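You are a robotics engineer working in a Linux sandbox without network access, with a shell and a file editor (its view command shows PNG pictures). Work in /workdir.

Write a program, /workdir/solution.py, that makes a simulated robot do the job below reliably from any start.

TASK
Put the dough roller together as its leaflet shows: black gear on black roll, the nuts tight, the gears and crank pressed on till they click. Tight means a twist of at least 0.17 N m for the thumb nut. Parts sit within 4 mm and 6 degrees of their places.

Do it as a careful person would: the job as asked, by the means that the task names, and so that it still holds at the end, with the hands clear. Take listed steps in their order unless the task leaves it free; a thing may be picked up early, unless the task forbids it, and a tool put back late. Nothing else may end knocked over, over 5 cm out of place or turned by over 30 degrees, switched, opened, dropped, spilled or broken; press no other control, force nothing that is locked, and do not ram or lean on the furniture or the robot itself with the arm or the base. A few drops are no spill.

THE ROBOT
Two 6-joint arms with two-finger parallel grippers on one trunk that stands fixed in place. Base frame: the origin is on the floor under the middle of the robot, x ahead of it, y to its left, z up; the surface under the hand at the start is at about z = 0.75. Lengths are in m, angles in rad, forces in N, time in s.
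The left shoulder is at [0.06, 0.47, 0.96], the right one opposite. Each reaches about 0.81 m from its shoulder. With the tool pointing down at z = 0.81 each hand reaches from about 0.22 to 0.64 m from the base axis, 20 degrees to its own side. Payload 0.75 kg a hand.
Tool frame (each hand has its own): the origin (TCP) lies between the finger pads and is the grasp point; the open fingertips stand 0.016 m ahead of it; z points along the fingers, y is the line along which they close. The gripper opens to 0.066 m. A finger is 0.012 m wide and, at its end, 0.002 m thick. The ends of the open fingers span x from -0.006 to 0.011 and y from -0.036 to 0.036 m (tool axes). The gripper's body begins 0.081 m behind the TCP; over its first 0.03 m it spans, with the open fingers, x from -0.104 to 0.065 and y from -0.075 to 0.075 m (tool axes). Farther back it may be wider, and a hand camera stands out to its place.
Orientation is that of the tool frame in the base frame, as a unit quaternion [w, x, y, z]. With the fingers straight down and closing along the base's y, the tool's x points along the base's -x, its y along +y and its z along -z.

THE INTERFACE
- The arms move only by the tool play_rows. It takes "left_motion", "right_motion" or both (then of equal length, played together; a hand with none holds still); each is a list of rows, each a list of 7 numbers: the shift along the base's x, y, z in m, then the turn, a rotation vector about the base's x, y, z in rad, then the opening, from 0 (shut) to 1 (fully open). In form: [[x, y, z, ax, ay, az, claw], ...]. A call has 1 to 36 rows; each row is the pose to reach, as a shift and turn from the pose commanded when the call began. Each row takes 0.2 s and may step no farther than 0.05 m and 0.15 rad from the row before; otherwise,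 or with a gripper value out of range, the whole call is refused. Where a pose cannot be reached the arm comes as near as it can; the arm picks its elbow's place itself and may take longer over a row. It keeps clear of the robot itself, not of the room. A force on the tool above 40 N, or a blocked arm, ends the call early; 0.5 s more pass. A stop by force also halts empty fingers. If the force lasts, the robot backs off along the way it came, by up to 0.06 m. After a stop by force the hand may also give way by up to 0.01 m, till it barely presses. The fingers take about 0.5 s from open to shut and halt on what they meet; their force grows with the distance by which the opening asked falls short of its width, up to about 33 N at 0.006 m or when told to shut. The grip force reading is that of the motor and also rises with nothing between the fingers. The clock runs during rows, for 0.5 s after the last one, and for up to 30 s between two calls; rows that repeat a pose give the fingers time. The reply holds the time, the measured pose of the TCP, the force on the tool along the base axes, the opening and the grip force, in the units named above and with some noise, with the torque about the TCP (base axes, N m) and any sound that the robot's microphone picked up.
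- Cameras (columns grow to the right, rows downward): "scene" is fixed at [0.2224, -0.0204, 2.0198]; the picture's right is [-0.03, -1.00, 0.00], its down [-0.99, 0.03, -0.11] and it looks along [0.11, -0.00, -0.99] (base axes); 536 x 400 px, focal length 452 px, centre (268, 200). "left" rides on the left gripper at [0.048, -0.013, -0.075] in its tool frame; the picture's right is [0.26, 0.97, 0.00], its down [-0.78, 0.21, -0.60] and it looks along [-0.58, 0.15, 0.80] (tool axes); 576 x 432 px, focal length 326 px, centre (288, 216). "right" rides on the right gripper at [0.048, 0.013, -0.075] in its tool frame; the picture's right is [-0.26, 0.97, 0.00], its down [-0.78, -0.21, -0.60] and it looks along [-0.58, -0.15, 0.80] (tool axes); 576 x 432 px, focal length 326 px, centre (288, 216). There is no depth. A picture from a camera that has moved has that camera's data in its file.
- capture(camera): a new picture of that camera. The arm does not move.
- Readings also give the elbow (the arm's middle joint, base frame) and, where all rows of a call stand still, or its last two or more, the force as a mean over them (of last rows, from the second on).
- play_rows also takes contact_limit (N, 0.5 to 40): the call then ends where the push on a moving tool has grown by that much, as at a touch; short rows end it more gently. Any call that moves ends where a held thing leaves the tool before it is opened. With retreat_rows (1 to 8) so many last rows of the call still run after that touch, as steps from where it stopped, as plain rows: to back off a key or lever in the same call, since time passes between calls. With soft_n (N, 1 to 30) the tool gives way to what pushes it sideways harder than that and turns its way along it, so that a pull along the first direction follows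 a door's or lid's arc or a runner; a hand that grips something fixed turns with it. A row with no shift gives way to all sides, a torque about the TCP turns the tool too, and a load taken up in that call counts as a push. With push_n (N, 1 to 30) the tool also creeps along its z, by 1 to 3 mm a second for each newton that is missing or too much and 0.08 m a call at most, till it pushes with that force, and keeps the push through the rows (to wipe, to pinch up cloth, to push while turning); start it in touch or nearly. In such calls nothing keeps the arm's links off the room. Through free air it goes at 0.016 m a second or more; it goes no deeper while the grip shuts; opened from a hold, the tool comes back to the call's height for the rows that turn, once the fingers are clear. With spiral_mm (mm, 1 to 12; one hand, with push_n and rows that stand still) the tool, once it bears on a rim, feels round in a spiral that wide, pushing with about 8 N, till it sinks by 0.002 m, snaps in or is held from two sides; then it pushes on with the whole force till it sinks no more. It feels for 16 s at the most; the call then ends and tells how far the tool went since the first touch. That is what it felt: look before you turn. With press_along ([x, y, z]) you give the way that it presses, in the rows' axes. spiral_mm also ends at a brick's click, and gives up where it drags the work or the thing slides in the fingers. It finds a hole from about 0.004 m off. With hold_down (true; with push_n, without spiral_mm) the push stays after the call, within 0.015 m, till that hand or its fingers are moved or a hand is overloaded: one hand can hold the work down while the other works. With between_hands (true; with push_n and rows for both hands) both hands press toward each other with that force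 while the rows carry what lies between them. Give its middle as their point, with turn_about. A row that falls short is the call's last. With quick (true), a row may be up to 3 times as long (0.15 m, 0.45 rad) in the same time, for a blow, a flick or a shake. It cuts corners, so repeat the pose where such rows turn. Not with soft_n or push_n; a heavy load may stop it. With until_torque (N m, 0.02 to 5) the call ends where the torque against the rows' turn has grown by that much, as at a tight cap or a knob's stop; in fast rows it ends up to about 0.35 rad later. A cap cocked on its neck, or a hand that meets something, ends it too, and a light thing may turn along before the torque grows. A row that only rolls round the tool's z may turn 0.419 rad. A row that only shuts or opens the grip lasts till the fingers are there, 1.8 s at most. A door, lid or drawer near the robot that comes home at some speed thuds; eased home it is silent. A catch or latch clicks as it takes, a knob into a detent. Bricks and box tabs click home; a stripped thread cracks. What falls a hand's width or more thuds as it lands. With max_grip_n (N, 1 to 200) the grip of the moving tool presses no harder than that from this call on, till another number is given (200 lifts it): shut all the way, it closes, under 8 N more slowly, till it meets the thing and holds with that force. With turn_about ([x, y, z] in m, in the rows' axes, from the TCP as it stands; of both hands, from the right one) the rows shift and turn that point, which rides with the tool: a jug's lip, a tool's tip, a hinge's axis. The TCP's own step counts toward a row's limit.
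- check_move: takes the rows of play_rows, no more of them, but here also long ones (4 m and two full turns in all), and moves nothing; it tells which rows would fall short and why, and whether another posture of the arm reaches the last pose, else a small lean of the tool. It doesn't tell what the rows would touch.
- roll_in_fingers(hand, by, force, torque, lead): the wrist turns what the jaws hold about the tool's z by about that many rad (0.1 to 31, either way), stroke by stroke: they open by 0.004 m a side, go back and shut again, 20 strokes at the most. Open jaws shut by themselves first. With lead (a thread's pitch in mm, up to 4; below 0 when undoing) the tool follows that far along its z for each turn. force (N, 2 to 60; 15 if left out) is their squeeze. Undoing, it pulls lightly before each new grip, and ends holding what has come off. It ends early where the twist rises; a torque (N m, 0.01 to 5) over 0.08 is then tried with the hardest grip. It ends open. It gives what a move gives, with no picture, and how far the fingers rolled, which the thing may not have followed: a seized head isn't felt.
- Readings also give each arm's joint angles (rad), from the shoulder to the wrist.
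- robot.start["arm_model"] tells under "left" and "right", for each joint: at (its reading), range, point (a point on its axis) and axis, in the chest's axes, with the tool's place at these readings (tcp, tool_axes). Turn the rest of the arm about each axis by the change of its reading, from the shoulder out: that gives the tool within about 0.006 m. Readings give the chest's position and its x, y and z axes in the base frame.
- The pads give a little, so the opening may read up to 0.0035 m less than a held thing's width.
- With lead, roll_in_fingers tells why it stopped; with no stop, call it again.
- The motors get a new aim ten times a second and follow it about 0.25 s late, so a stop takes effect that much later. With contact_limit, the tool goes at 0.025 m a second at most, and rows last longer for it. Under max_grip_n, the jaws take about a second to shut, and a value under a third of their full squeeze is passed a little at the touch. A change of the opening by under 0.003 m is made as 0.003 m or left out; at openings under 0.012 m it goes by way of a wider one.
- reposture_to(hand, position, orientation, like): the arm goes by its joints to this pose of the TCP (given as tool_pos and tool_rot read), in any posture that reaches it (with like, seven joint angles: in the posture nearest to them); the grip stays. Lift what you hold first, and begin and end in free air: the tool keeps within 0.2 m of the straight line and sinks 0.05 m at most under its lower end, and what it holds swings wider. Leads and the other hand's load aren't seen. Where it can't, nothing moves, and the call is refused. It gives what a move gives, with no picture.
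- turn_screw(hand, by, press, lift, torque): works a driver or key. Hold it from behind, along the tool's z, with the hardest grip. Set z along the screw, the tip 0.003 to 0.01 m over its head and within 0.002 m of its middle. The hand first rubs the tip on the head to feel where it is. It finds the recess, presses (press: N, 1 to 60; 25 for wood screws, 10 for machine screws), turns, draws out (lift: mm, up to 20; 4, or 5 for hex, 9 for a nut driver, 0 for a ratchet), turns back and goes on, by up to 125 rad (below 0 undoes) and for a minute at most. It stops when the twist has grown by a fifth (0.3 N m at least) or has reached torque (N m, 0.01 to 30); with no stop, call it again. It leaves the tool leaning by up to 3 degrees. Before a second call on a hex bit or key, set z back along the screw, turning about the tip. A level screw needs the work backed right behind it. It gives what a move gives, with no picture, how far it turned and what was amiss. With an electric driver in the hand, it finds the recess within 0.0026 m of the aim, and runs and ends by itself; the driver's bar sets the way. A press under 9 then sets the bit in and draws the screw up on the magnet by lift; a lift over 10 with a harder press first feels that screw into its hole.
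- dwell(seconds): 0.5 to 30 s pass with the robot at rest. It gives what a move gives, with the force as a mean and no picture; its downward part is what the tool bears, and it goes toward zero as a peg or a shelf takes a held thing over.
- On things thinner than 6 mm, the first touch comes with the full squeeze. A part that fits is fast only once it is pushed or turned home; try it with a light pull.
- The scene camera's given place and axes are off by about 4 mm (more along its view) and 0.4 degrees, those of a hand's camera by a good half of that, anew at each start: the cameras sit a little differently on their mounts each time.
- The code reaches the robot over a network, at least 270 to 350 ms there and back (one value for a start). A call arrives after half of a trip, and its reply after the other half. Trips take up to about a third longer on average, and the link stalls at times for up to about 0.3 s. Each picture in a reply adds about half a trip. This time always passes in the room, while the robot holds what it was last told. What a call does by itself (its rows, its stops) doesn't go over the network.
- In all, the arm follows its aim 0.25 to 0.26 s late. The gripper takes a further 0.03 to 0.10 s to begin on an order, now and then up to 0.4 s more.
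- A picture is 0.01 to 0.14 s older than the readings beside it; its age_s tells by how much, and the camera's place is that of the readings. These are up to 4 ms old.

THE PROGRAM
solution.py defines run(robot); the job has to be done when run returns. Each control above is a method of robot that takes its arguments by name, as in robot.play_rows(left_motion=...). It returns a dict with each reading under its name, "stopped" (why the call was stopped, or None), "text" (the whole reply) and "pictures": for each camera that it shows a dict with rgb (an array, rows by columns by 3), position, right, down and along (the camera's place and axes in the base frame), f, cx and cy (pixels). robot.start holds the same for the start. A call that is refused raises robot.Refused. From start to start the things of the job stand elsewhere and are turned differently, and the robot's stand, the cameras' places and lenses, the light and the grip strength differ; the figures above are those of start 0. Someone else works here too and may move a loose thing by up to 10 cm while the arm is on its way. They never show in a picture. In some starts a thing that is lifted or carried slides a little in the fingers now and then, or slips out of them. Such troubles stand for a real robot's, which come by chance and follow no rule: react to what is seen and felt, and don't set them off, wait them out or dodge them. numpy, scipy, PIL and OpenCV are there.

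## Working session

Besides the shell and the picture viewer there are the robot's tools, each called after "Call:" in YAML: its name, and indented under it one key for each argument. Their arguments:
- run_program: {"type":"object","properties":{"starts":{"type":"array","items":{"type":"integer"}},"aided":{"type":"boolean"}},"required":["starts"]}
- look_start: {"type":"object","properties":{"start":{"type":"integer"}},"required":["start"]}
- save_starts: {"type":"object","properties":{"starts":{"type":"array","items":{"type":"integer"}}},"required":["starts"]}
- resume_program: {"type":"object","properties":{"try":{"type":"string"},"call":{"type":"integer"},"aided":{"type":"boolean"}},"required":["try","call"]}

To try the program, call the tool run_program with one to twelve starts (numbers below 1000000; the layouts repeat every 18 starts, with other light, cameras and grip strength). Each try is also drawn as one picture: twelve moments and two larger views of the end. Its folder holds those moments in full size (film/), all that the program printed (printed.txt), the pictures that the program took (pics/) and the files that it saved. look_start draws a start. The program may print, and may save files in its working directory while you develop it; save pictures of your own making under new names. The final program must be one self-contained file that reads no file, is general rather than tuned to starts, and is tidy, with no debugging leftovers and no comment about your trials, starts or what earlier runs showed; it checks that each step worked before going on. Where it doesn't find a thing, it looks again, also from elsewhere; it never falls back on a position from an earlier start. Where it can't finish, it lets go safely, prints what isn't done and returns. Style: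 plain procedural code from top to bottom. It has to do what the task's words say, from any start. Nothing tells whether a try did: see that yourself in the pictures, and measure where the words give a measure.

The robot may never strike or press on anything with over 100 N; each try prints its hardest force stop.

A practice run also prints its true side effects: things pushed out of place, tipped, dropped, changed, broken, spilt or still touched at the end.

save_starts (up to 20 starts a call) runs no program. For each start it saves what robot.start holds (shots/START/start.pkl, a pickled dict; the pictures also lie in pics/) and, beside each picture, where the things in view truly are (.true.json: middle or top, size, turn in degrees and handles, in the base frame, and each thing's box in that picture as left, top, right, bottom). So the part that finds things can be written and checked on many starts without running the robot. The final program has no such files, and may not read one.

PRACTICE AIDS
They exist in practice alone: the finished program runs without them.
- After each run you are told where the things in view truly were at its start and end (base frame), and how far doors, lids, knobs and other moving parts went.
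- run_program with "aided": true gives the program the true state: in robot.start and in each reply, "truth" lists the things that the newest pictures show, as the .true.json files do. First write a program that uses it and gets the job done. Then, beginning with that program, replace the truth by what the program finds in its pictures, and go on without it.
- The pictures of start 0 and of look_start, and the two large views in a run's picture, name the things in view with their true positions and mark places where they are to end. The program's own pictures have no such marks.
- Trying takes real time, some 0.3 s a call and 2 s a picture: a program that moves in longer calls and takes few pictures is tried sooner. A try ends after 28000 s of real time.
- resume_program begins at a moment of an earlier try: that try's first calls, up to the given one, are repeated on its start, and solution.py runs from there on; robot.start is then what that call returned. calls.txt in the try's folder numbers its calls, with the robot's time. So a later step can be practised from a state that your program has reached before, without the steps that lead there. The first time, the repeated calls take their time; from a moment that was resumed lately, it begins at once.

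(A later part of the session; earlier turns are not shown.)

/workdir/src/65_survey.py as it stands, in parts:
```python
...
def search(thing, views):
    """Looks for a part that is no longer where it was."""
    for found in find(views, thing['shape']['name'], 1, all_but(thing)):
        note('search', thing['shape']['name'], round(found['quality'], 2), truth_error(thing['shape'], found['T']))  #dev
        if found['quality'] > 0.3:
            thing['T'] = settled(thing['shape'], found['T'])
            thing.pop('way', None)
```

View /workdir/pics/m.png

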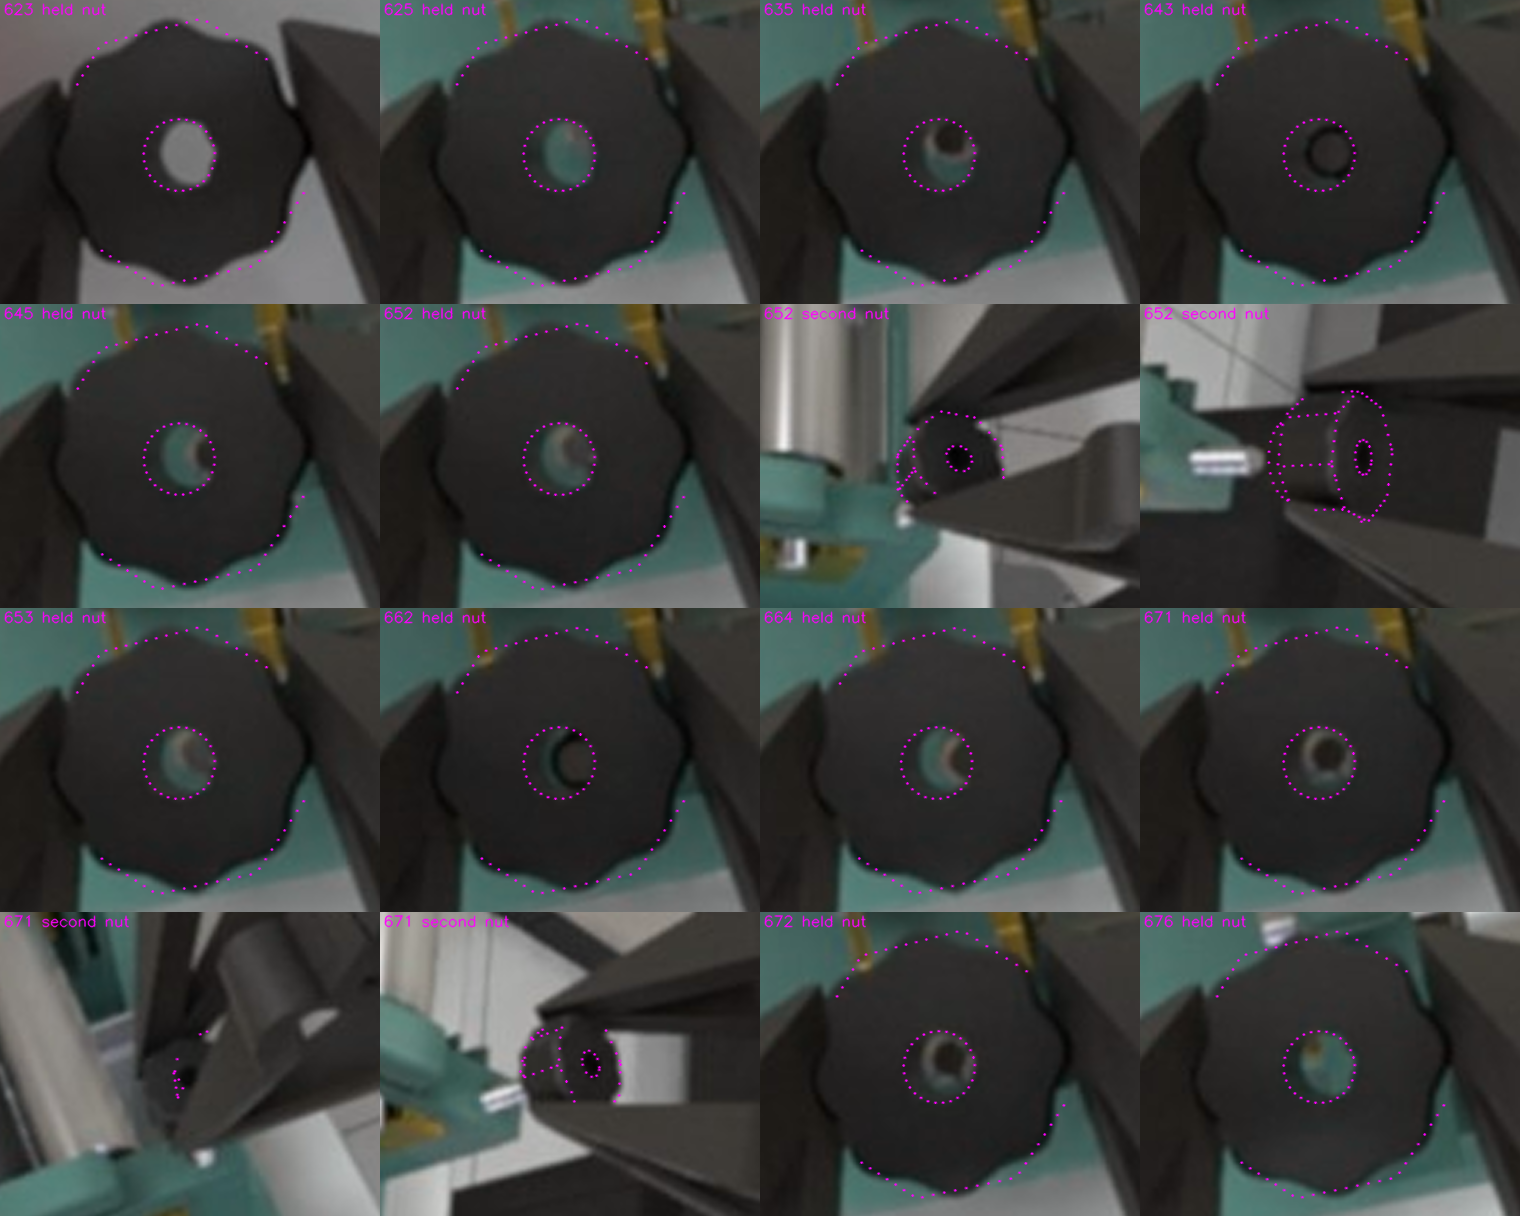

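```bash
cd /workdir && cat > dev/a5.py <<'EOF'
import re,glob,sys,numpy as np
np.set_printoptions(precision=1,suppress=True,linewidth=200)
E={};S=[]
for run in sys.argv[1:]:
  for f in sorted(glob.glob(f'runs/{int(run):03d}_start*/trace.txt')):
    s=f.split('/')[1];L=open(f).read().split('\n');name=None;cnt=None
    for k,l in enumerate(L):
        m=re.search(r'PLAN (.*?) [\di]',l)
        if m: name=m.group(1)
        m=re.search(r'  frame (\S+) (\S+) \[(\d+)\]',l)
        if m: cnt=int(m.group(3))
        m=re.search(r'^\[(\d+).*entry (.*?) (\d) (\S+) seen \((\S+) (\S+) (\S+)\) of (\S+)',l)
        if m:
            n=m.group(2);a=int(m.group(3));j=float(m.group(4));v=[float(m.group(i)) for i in (5,6,7)];seen=-v[0]*-1 if n in('black gear','white gear','crank') else v[2]
            E.setdefault(n,[]).append((s,int(m.group(1)),a,j,seen,float(m.group(8)),cnt))
        m=re.search(r'^\[(\d+).*second look (\S+) (\S+) \[(.*?)\] \[(.*?)\] \[(.*?)\] \[(.*?)\]',l)
        if m: S.append((s,m.group(1),name,float(m.group(2)),float(m.group(3)),m.group(4),np.array(m.group(6).split(),float),np.array(m.group(7).split(),float)))
for n,e in E.items():
    d=np.array([x[4]-x[3] for x in e]);print(n,len(e),'rejected',sum(x[4]>=x[5]+min(x[2],2) for x in e),'seen-joint sd %.1f'%d.std(),'big:',[(x[0][1:],x[1],x[2],x[3],x[4],x[6]) for x in e if abs(x[4]-x[3])>2])
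print(np.sort([x[3] for x in E['nut']]))
print(len(S),'second looks; slid accepted:')
for x in S:
    if x[4]>x[3]+0.04: print(*x)
print('big found:')
for x in S:
    if x[4]<=x[3]+0.04 and (np.abs(x[6][:3]).max()>3 or np.abs(x[6][3:]).max()>4): print(*x[:7])
EOF
python3 dev/a5.py 25 26 | cut -c1-900
```

```text
tray 30 rejected 6 seen-joint sd 0.0 big: []
block 47 rejected 0 seen-joint sd 1.3 big: [('25_start19', 258, 0, -2.6, -0.2, 235), ('25_start24', 297, 0, 2.2, 0.0, 253), ('25_start32', 254, 0, 4.7, -0.0, 180), ('26_start23', 291, 0, 1.9, -0.3, 276), ('26_start26', 228, 0, 3.0, 0.0, 294), ('26_start33', 222, 0, 3.1, 0.5, 179)]
idler roll 41 rejected 19 seen-joint sd 1.4 big: [('25_start25', 347, 0, 4.6, -1.0, 135), ('25_start28', 476, 0, 3.5, -0.7, 109), ('25_start30', 823, 4, 24.8, 27.6, 39), ('26_start26', 324, 0, -0.9, 1.8, 120)]
drive roll 22 rejected 0 seen-joint sd 0.6 big: []
bar 53 rejected 9 seen-joint sd 0.9 big: [('25_start24', 433, 0, 0.9, -1.9, 129), ('26_start34', 552, 0, 0.2, 2.7, 208), ('26_start36', 511, 0, 1.1, 3.2, 143)]
nut 116 rejected 29 seen-joint sd 1.3 big: [('25_start18', 635, 0, 6.4, 11.0, 312), ('25_start18', 654, 1, 5.0, 9.3, 316), ('25_start22', 728, 6, 5.8, 3.5, 304), ('25_start22', 906, 0, 5.6, 8.5, 61), ('25_start35', 752, 0, 4.6, 9.7, 454), ('26_start23', 643, 0, 8.5, 10.8, 78), ('26_start23', 662, 1, 7.5, 13.1, 103), ('26_start23', 687, 2, 2.1, 6.8, 97), ('26_start25', 673, 0, 12.2, 14.6, 100), ('26_start25', 708, 1, 4.7, 7.2, 60), ('26_start29', 1080, 5, 23.8, 25.9, 123)]
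black gear 21 rejected 0 seen-joint sd 0.3 big: []
white gear 20 rejected 0 seen-joint sd 0.5 big: []
cover 21 rejected 0 seen-joint sd 0.7 big: [('26_start33', 1040, 0, 9.6, 7.4, 89)]
crank 21 rejected 0 seen-joint sd 0.7 big: [('25_start24', 1213, 0, 9.8, 12.0, 94)]
guard 27 rejected 8 seen-joint sd 1.6 big: [('26_start33', 1202, 0, 2.4, 6.9, 84), ('26_start33', 1241, 1, 26.7, 24.4, 121), ('26_start36', 1668, 0, 25.4, 20.4, 251), ('26_start36', 1729, 1, -8.3, -4.9, 344)]
chute 28 rejected 6 seen-joint sd 0.0 big: []
[ 2.1  2.1  3.3  3.4  3.7  4.1  4.3  4.5  4.6  4.6  4.7  4.8  4.9  4.9  4.9  5.   5.   5.   5.1  5.1  5.1  5.2  5.2  5.3  5.3  5.4  5.4  5.4  5.4  5.4  5.5  5.5  5.5  5.6  5.6  5.6  5.7  5.7  5.7
  5.7  5.8  5.8  5.8  5.9  5.9  6.   6.   6.   6.   6.1  6.1  6.1  6.1  6.1  6.2  6.3  6.4  6.4  6.4  6.4  6.5  6.6  6.6  6.6  6.7  6.7  6.8  6.9  6.9  6.9  7.   7.1  7.1  7.3  7.3  7.3  7.3  7.4
  7.4  7.4  7.5  7.5  7.6  7.7  7.7  7.8  7.8  8.   8.1  8.3  8.5  8.9 10.7 11.2 11.4 12.2 12.2 12.2 12.6 12.9 13.  13.4 13.6 14.1 14.2 14.2 14.4 14.7 15.5 15.8 19.5 23.8 26.5 34.6 48.8 51.1]
111 second looks; slid accepted:
025_start18 234 tray 0.4 0.61 386 381 470 [-0.8 -1.2  1.1 -0.1  0.8  0.8] [-5.7 -0.1 -4.   0.8 15.8  1.7]
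025_start28 209 tray 0.54 0.59 387 424 435 [-2.1 -0.7  0.7 -1.9 -1.3 -1.1] [-3.9  1.1  2.8 -1.1 -1.3 -0.1]
026_start23 671 nut 0.54 0.6 29 55 [-0.4  1.  -1.9  0.9  0.3  0. ] [  5.2  -8.5 -10.2   0.9   0.2   0. ]
026_start25 682 nut 0.48 0.53 41 34 [ 0.8 -1.6 -0.8 -0.4  0.1 -0. ] [ 2.9 -3.1 -3.3 -0.5 -0.  -0. ]
026_start27 1380 chute 0.41 0.65 179 235 362 [-0.8 -5.4 -0.9 -5.2  3.6 -1.1] [-1.6 11.1 -7.8  7.6  1.6  0.6]
026_start34 261 tray 0.4 0.67 415 371 500 [ 1.1 -0.4  1.7  0.1  6.   1. ] [-6.7  1.2 -2.1  0.9 18.1  2.4]
026_start34 1395 guard 0.45 0.53 228 148 [ 8.   3.2  4.4  6.6 -2.5 -2.3] [ 6.5 -6.6  5.7 -3.8 -1.5 -3.6]
big found:
025_start20 1622 chute 0.76 0.77 268 345   0 [-4.3  0.2 -4.5 -1.   3.9  0.9]
025_start28 253 tray 0.62 0.63 392 445 442 [ 2.9 -2.7 -3.8  0.1  0.8 -0.1]
025_start30 517 idler roll 0.62 0.64 146 217   0 [ 3.1  3.5 -3.5 -0.  -0.9 -0.2]
025_start35 275 tray 0.71 0.72 485 304 265 [-2.2 -0.   3.3  0.1  9.7 -1.4]
026_start20 522 bar 0.7 0.71 183 214 [ 0.4 -0.4 -5.5 -0.4 -1.   0.4]
026_start20 580 bar 0.64 0.64 239 226 [ 0.2  0.2  4.8 -0.4 -0.5 -0.2]
026_start23 170 tray 0.66 0.65 385 421 416 [ 1.8 -2.6 -3.1 -0.8  0.1 -0. ]
026_start25 655 nut 0.47 0.49 24 57 [-2.1  1.   5.4 -0.3  0.2 -0. ]
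026_start26 151 tray 0.68 0.68 387 408 297 [-2.4 -1.5  3.2  0.1 -0.6  0. ]
026_start29 549 nut 0.65 0.66 43 40 [-1.   1.5  4.2  0.1 -0.4 -0. ]
026_start29 1351 white gear 0.58 0.58 128 142 [ 4.   0.5 -0.9 -0.1 -2.  -0.9]
026_start30 1026 white gear 0.67 0.67  96 116 [ 3.2 -1.1 -1.2  0.  -1.1 -1.4]
026_start31 1668 chute 0.69 0.69 404 304 388 [-0.4 -8.2  4.6 -6.8  0.6  0.4]
026_start31 1708 chute 0.75 0.74 189 330 338 [-0.5 -1.4 -3.6 -0.6  0.2 -0.3]
026_start34 295 tray 0.7 0.7 417 466 500 [ 1.1 -1.6 -3.2 -0.4 -0.2 -0.1]
026_start36 609 bar 0.74 0.74 271 178 [ 1.4 -0.6 -4.3  0.2 -0.9  0.2]
026_start36 1880 chute 0.54 0.55 409 361 367 [-1.2 -6.5  5.2 -7.9  0.6  0.4]
026_start36 1914 chute 0.69 0.69 354 286 219 [-0.6  1.2 -3.6  1.4  0.1 -0.2]
```

```bash
cd /workdir && wc -l src/*.py && cat src/80_fitting.py
```

```text
   175 src/10_geom.py
    96 src/20_parts.py
   117 src/30_kinematics.py
   335 src/40_vision.py
    79 src/45_calibration.py
   257 src/50_finding.py
   134 src/55_clearance.py
   219 src/60_moving.py
   185 src/65_survey.py
    86 src/70_grasps.py
   174 src/72_planning.py
   197 src/75_handling.py
   142 src/77_pushing.py
   333 src/80_fitting.py
   144 src/85_frame.py
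   182 src/90_job.py
  2855 total


# ---------------------------------------------------------------- putting parts into their seats

GIVE = np.array([6.4, 3.5, 2.2, 14, 7.4, 75]) * 1e-3
NUT_TWIST = 0.3
WRIST_END = 2.7


def move_frame(T):
    """The frame has been shifted, and with it all that is mounted on it."""
    frame = things_named('frame')[0]
    shift = lying_at(T[:3, 3], np.arctan2(T[1, 0], T[0, 0])) @ inv(lying_at(frame['T'][:3, 3], np.arctan2(frame['T'][1, 0], frame['T'][0, 0])))
    for thing in [frame] + [step['thing'] for step in STEPS if step['thing']]:
        thing['T'] = shift @ thing['T']


def fit_frame(views, others=()):
    """The frame in some views: where it is believed to be or, if that fits clearly better, shifted."""
    frame = things_named('frame')[0]
    fits = [fit(views, frame['shape'], frame['T'], belief([spread, spread, 0.0003, 0.001, 0.001, 5 * spread]), reaches, all_but(frame) + list(others), 2)
            for spread, reaches in ((0.001, (10, 7, 5, 3, 2)), (0.008, (26, 18, 12, 8, 5, 3, 2)))]
    steady, moved = (found['edges'] @ found['counts'] / (found['counts'].sum() + 20) for found in fits)
    found = fits[int(moved > steady + 0.03)]
    note('  frame', round(steady, 2), round(moved, 2), found['counts'], difference(found['seen'][-1], frame['T']) * [1000, 1000, 1000, 57, 57, 57])  #dev
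    snap('frame', views, frame['shape'], found['seen'], all_but(frame))  #dev
    if max(steady, moved) < 0.22 and found['counts'].sum() > 200:
        frame['lost'] = True
        raise Setback('the frame is not where it was')
    if moved > max(steady + 0.1, 0.55) and found['counts'].sum() > 200 and mismatch(frame['shape'], fits[1]['T'], frame['T']) > 0.008:
        note('FRAME MOVED')  #dev
        move_frame(fits[1]['T'])
    return found


def frame_seen(view):
    """The frame's pose as this view shows it, which takes the arm's remaining error out."""
    found = fit_frame([view])
    return found['seen'][0] if found['edges'][0] > 0.25 and found['counts'][0] > 30 else frame_pose()


def anchor(views, others=()):
    """Sets the cameras' poses right by the frame in their pictures."""
    found = fit_frame(views, others)
    for view, seen, edges, count in zip(views, found['seen'], found['edges'], found['counts']):
        if edges > 0.25 and count > 30:
            view['T'] = frame_pose() @ inv(seen) @ view['T']


def second_look(arm):
    """One camera tells badly how the held part lies. The other hand's looks from two sides, and the part's pose is corrected."""
    thing, helper, tool = arm['held'], other_arm(arm), tool_of(arm)
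    shape, blinded, pad = thing['shape'], is_blinded(arm), apply(tool, (0, 0, 0.01))
    fingers = [solid + EY * arm['width'] / 2 for solid in KINDS['finger']['solids']]
    gripper = dict(shape=make_shape(mirrored(fingers, 1) + [box(*(corners.T.ravel() / MM)) for corners in BODY], 20), T=tool)
    others, thing['T'] = all_but(thing) + [gripper], tool @ thing['in hand']
    views = close_views(helper, marks_of(thing), 2 + blinded, others, [] if blinded else [dict(T=tool @ arm['mount'])])
    park(helper)
    view = look(arm['hand'])
    see_held(arm, view)
    thing['in doubt'] = False
    if not views:
        return
    anchor(views, [gripper])
    own = thing['T'] if blinded else frame_pose() @ inv(frame_seen(view)) @ thing['T']

    def fitted(T, reaches):
        return judge(views, shape, fit(views, shape, T, belief([0.004] * 3 + [0.03] * 3), reaches, others, 0.5), others)
    found = max([fitted(own, reaches) for reaches in ((6, 4, 3, 2), (14, 10, 7, 5, 3, 2))], key=quality_of)
    changes = [np.r_[0, 0, 0, angle * tool[:3, 1]] for angle in (0.12, -0.12, 0.25, -0.25, 0.4, -0.4, 0.55, -0.55)]
    changes += [np.r_[tool[:3, [0, 2]] @ slide, 0, 0, 0] for slide in circle(0.006, sides=6)]
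    slid = max([fitted(nudged(own, change, pad), (14, 10, 7, 5, 3, 2)) for change in changes], key=quality_of)
    note('  second look', round(found['quality'], 2), round(slid['quality'], 2), found['counts'], found['edges'], *[difference(inv(frame_pose()) @ aligned(shape, f['T'], own), inv(frame_pose()) @ own) * [1000, 1000, 1000, 57, 57, 57] for f in (found, slid)], truth_error(shape, found['T']))  #dev
    found = slid if slid['quality'] > found['quality'] + 0.04 else found
    snap('second', views, shape, found['seen'], others)  #dev
    if found['quality'] > 0.3 and found['counts'].sum() > 25:
        change = inv(own) @ aligned(shape, found['T'], own)
        thing.update({'in hand': thing['in hand'] @ change, 'correction': thing['correction'] @ change})


def leading_point(shape, T, way):
    """The middle of the side of a part that goes in first."""
    corners = apply(T, shape['corners'])
    return T[:3, 3] + way * np.max((corners - T[:3, 3]) @ way)


def left_to_go(arm, T, way):
    return (T[:3, 3] - (tool_of(arm) @ arm['held']['in hand'])[:3, 3]) @ way


def seat_seen(arm, place, step):
    """Looks at the held part and the frame. Returns the pose of the seat (place, in the frame's axes) and the way in."""
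    view = look(arm['hand'])
    see_held(arm, view)
    frame = frame_pose() if is_blinded(arm) else frame_seen(view)
    return frame @ place, frame[:3, :3] @ step['way']


def hover(arm, place, step, height, within=0.4 * MM):
    """Lines the held part up with its seat, at a height before it. While its pose is in doubt it keeps a little farther off,
    and the other hand looks at it."""
    thing = arm['held']
    for _ in range(5):
        T, way = seat_seen(arm, place, step)
        aloft = shifted(T, -way * (height + 0.005 * thing['in doubt']))
        tool = tool_for(arm, aloft)
        far = miss(arm, tool)
        if far > 0.003:
            glide(arm, tool, 0.006)
        if thing['in doubt']:
            second_look(arm)
            check_hold(arm, place)
            continue
        line_up(arm, tool, leading_point(thing['shape'], aloft, way), way, min(thing['shape']['radius'], 0.05), within)
        if far < 15 * within:
            break
    return T, way


def check_hold(arm, place):
    """Makes sure that the hand will have room at the seat, with the part as it now lies in the fingers."""
    if hand_room(tool_for(arm, frame_pose() @ place)[None], arm['held']['grasp']['opening'], obstacles())[0] < -0.0015:
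        raise Setback(f"the {arm['held']['shape']['name']} has turned too far in the fingers")


def come_before(arm, hold, place, step):
    """Carries the held part to where it is still clear of the frame, and lines it up there."""
    T, way, cloud = frame_pose() @ place, frame_pose()[:3, :3] @ step['way'], obstacles()
    check_hold(arm, place)
    height = step['entry'] + 0.013
    q = nearest_posture(arm, tool_for(arm, shifted(T, -way * height)), hold['q'])
    while clearance(arm, q, arm['width'], cloud)[0] < 0.009 and height < step['entry'] + 0.05:
        if not np.any(np.abs(postures(arm, tool_for(arm, shifted(T, -way * (height + 0.005))))[0] - q).max(1) < 0.5):
            break
        height += 0.005
        q = nearest_posture(arm, tool_for(arm, shifted(T, -way * height)), q)
    travel(arm, q)
    if height > step['entry'] + 0.014:
        hover(arm, place, step, height, 0.8 * MM)


def rub(arm, way, radius):
    """Takes the held part round a small loop with the light joints, while it bears gently along the way."""
    shape, centre, along = arm['held']['shape'], arm['q'], np.outer(way, way)
    point = leading_point(shape, tool_of(arm) @ arm['held']['in hand'], way)
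    J, outward = jacobian(arm, centre, point), unit(np.cross(way, point - arm['shoulder']))
    weights = np.block([[np.eye(3), 0 * along], [0 * along, min(shape['radius'], 0.05) * (0.35 * np.eye(3) + 0.65 * along)]])
    angles = np.linspace(0, 2 * np.pi, 17)[:, None]
    ring = np.cos(angles) * outward + np.sin(angles) * np.cross(way, outward)
    loop = np.c_[radius * ring, np.sin(3 * angles) * way * min(0.4 * radius / shape['radius'], 0.03)]
    A = weights @ J
    qs = centre + np.linalg.solve(A.T @ A + np.diag([1e-5, 10, 2e-3, 1e-5, 1e-5, 1e-5]), A.T @ weights @ loop.T).T
    ways = np.clip(np.diff(np.vstack([centre, qs]), axis=0) / 0.0006, -1, 1) * (1, 0, 1, 1, 1, 1)
    ways[0, 2] = 0
    aims = resting_aim(arm, qs) + 0.9 * ways * friction_band(arm, centre) + GIVE * ((4 * way + 0.6 * np.cross(way, ring)) @ J[:3])
    play({arm['hand']: np.vstack([aims, resting_aim(arm, qs[-1]) + GIVE * (4 * way @ J[:3])])})


def feel_in(arm, T, way, end, enough):
    """Slides the held part on till it is so far from its seat (end), in short steps that keep any touch gentle.
    Where it is held up farther out than is enough, it is rubbed round the spot till it slips in."""
    radii, lead, left, rubbed_at = [], 0, left_to_go(arm, T, way), np.inf
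    log = []  #dev
    while left > end and not has_lost(arm):
        stride = np.clip(left - end + 0.001, 0.0025, 0.0035)
        follow(arm, straight(arm, tool_for(arm, shifted(T, -way * (left - stride - lead))), 0.0018), hold=1)
        gone = left - left_to_go(arm, T, way)
        lead = np.clip(lead + 0.5 * (stride - gone), -0.002, 0.002)
        log.append(where(arm, T, way))  #dev
        if gone < 0.35 * stride:
            if left < rubbed_at - 0.004:
                radii, rubbed_at = [0.003, 0.0022, 0.0013], left
            if left - gone < enough or not radii:
                break
            rub(arm, way, radii.pop())
            lead /= 2
            log.append('R' + where(arm, T, way))  #dev
        left = left_to_go(arm, T, way)
    note('  feel', ' '.join(log))  #dev


def enter(arm, place, step, entry, end, enough):
    """Puts the held part in from a height (entry) and looks whether it has come far enough. Returns the seat's pose and the way in."""
    across = np.eye(3)[np.abs(step['way']) < 0.5]
    for attempt, offset in enumerate(np.vstack([np.zeros((3, 2)), circle(0.002, sides=4)]) @ across):
        arm['held']['in doubt'] |= is_blinded(arm) or attempt in (1, 2, 5)
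        T, way = hover(arm, shifted(place, offset), step, entry + 0.003)
        feel_in(arm, T, way, end, enough)
        seen, way = seat_seen(arm, place, step)
        note('  entry', step['name'], attempt, round(left_to_go(arm, T, way) * 1000, 1), 'seen', where(arm, seen, way), 'of', enough * 1000)  #dev
        if left_to_go(arm, seen, way) < enough + min(attempt, 2) * MM:
            return seen, way
        glide(arm, shifted(tool_of(arm), -way * max(entry + 0.004 - left_to_go(arm, seen, way), 0.005)), 0.005)
    raise Setback(f"the {step['name']} does not go in")


def start_in(arm, place, step, started):
    """Brings the held part as far as it goes without force. The cover passes the nuts and the gears a little aside."""
    name, entry = step['name'], 0.008 if started else step['entry']
    if started and name in FASTENED:
        return seat_seen(arm, place, step)
    if name in PRESSED:
        return enter(arm, place, step, entry, entry - 0.009, entry - 0.006)
    if name == 'nut':
        return enter(arm, place, step, entry, 0.003, 0.009)
    if name == 'cover':
        return enter(arm, shifted(place, 0.0025 * EX), step, entry, 0.0105, 0.0125)
    return enter(arm, place, step, entry, -0.004, 0.003)


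def lower_cover(arm, T, way):
    """Leans the cover's outer wall on the boss that guides it and slides it down."""
    T = shifted(T, -0.004 * T[:3, 0])
    glide(arm, tool_for(arm, shifted(T, -way * 0.0105)))
    feel_in(arm, T, way, -0.004, 0.003)
    return True


def bed_in(arm, T, way):
    """Rubs the tray on the base, so that it drops between the ridges that hold it."""
    rub(arm, way, 0.0025)
    note('  bedded', where(arm, T, way))  #dev
    return True


def press_on(arm, T, way):
    """Presses a gear or the crank along its shaft till it snaps home. The joints are aimed so that the push is straight."""
    SOUNDS.clear()
    force, left = 0, left_to_go(arm, T, way)
    for _ in range(40):
        stride = 0.008 if left > 0.012 else 0.003
        aims = aims_along(arm, straight(arm, tool_for(arm, shifted(T, -way * (left - stride))), 0.002))[0]
        play({arm['hand']: aims + GIVE * (way @ jacobian(arm, arm['q'], T[:3, 3] - way * left)[:3]) * force})
        gone, left = left - left_to_go(arm, T, way), left_to_go(arm, T, way)
        note('  press', force, 'left', round(left * 1000, 1), felt(arm), difference(tool_of(arm), tool_for(arm, shifted(T, -way * left))) * [1000, 1000, 1000, 57, 57, 57])  #dev
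        if any('snap' in sound or 'click' in sound for sound in SOUNDS):
            return True
        if force > 42 or left < -0.012 or has_lost(arm):
            break
        force = force + 4 if gone < 0.4 * stride else max(force - 2 * (gone > stride), 0)
    return False


def tighten(arm):
    """Turns on in small steps with the full grip. Returns whether the twist rose to what a tight nut takes."""
    set_fingers(arm, 0, max_grip_n=200)
    twists = [0]
    for turned in range(16):
        reply = spin(arm, 0.06 if twists[-1] < 0.18 else 0.03)
        twists.append(-np.array(reply[arm['hand'] + '_torque']) @ tool_of(arm)[:3, 2])
        note('   twist', round(twists[-1], 2), round(arm['q'][5], 3))  #dev
        if twists[-1] > NUT_TWIST or (turned > 3 and twists[-1] < 0.11):
            break
    return max(twists) > NUT_TWIST - 0.05


def screw_on(arm, T, way):
    """Runs a nut down its stud with strokes of the wrist and tightens it. The fingertips stay above the bar's rib."""
    if not is_along_stud(arm['held']['grasp']):
        return False
    turned = 0
    for _ in range(14):
        set_fingers(arm, 0, max_grip_n=15)
        if arm['width'] < 0.019:
            break
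        before = arm['q'][5] * arm['side']
        stopped = spin(arm, max(WRIST_END - 0.6 - before, 0.01), until_torque=0.12)['stopped']
        turned += arm['q'][5] * arm['side'] - before
        note('  stroke', round(turned, 1), bool(stopped), in_frame(arm), felt(arm))  #dev
        if (stopped or turned > 36 or arm['held'].get('started')) and tighten(arm):
            return True
        set_fingers(arm, 0.0315, max_grip_n=200)
        R = tool_of(arm)[:3, :3]
        tool = pose(T[:3, 3] - way * (0.0095 + TIP), turn(np.cross(R[:, 2], way)) @ R)
        if miss(arm, tool) > 0.0018:
            glide(arm, tool, 0.004, 0.0015)
        spin(arm, -WRIST_END - arm['q'][5] * arm['side'])
    return False


def drive_home(arm, T, way, name):
    """Finishes what was started. Returns whether it felt right; the part stays where it is in any case."""
    finish = press_on if name in PRESSED else {'nut': screw_on, 'cover': lower_cover, 'tray': bed_in}.get(name)
    try:
        return not finish or finish(arm, T, way)
    except Setback as setback:
        note('SETBACK in finishing', setback)  #dev
        return False


def is_seated(step, offset):
    """Whether a part is in its place. The rolls have some end play, which the gears and the crank share; the tray has play too,
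    but must lie flat. A nut's lean can't be told, and the crank turns freely."""
    name = step['name']
    play = 0.003 * (name in PRESSED or 'roll' in name)
    shift = offset[:3] - np.clip(offset[0], -play, play) * EX
    if name == 'tray':
        return norm(shift[:2]) < 0.0042 and abs(shift[2]) < 0.002 and norm(offset[3:5]) < 0.02 and abs(offset[5]) < 0.075
    return norm(shift[:2]) < 0.003 and abs(shift[2]) < 0.0028 and (name == 'nut' or norm(offset[3 + (name == 'crank'):]) < 0.075)


def check_seat(arm, thing, step):
    """Measures how a part sits in the frame. Returns its offset from its place (a shift and a turn in the frame's axes),
    or None if it is not clearly seen there. A poor fit is held against all other ways in which the part might lie."""
    shape, others, views = thing['shape'], all_but(thing), [look(arm['hand'])]
    home = aligned(shape, frame_pose() @ step['T'], thing['T'])
    clear = 0.33 if step['name'] == 'nut' else max(0.48 - 0.05 * step['checks'], 0.33)
    step['checks'] += 1

    def fitted(T, spreads, reaches):
        prior = belief(spreads, frame_pose()[:3, :3])
        return judge(views, shape, fit(views, shape, T, prior, reaches, others, 0.5), others)
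    for count in (1, 2):
        views += close_views(arm, marks_of(thing), count, others, views)
        anchor(views)
        free = max([fitted(T, [0.004] * 3 + [0.08] * 3, (12, 8, 6, 4, 3, 2)) for T in (home, thing['T'])], key=quality_of)
        slid = shifted(home, np.clip(free['T'][:3, 3] - home[:3, 3], -0.004, 0.004) * (1, 1, 0))
        seated = max([fitted(T, [0.002, 0.002, 0.0005, 0.005, 0.005, 0.02], (5, 4, 3, 2)) for T in (home, slid)], key=quality_of)
        found = free if free['quality'] > seated['quality'] + 0.04 else seated
        if found['quality'] < 0.56 and step['name'] != 'nut':
            otherwise = examine(views, shape, apply(home, shape['middle']), 0.008 + 0.3 * shape['radius'], others)
            note('  otherwise', round(otherwise['quality'], 2), otherwise['quality'] and truth_error(shape, otherwise['T']))  #dev
            found = otherwise if otherwise['quality'] > found['quality'] + 0.08 else found
        T = aligned(shape, found['T'], home)
        offset = difference(inv(frame_pose()) @ T, inv(frame_pose()) @ home)
        note('  seat', round(seated['quality'], 2), round(free['quality'], 2), found['counts'], offset * [1000, 1000, 1000, 57, 57, 57], 'truth', truth_seat(step))  #dev
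        snap('seat', views[-count - 1:], shape, [T] * (count + 1), others)  #dev
        if found['quality'] > clear + 0.07 and is_seated(step, offset):
            break
    if found['quality'] < clear:
        return None
    thing.update(T=T, views=views)
    return offset
```

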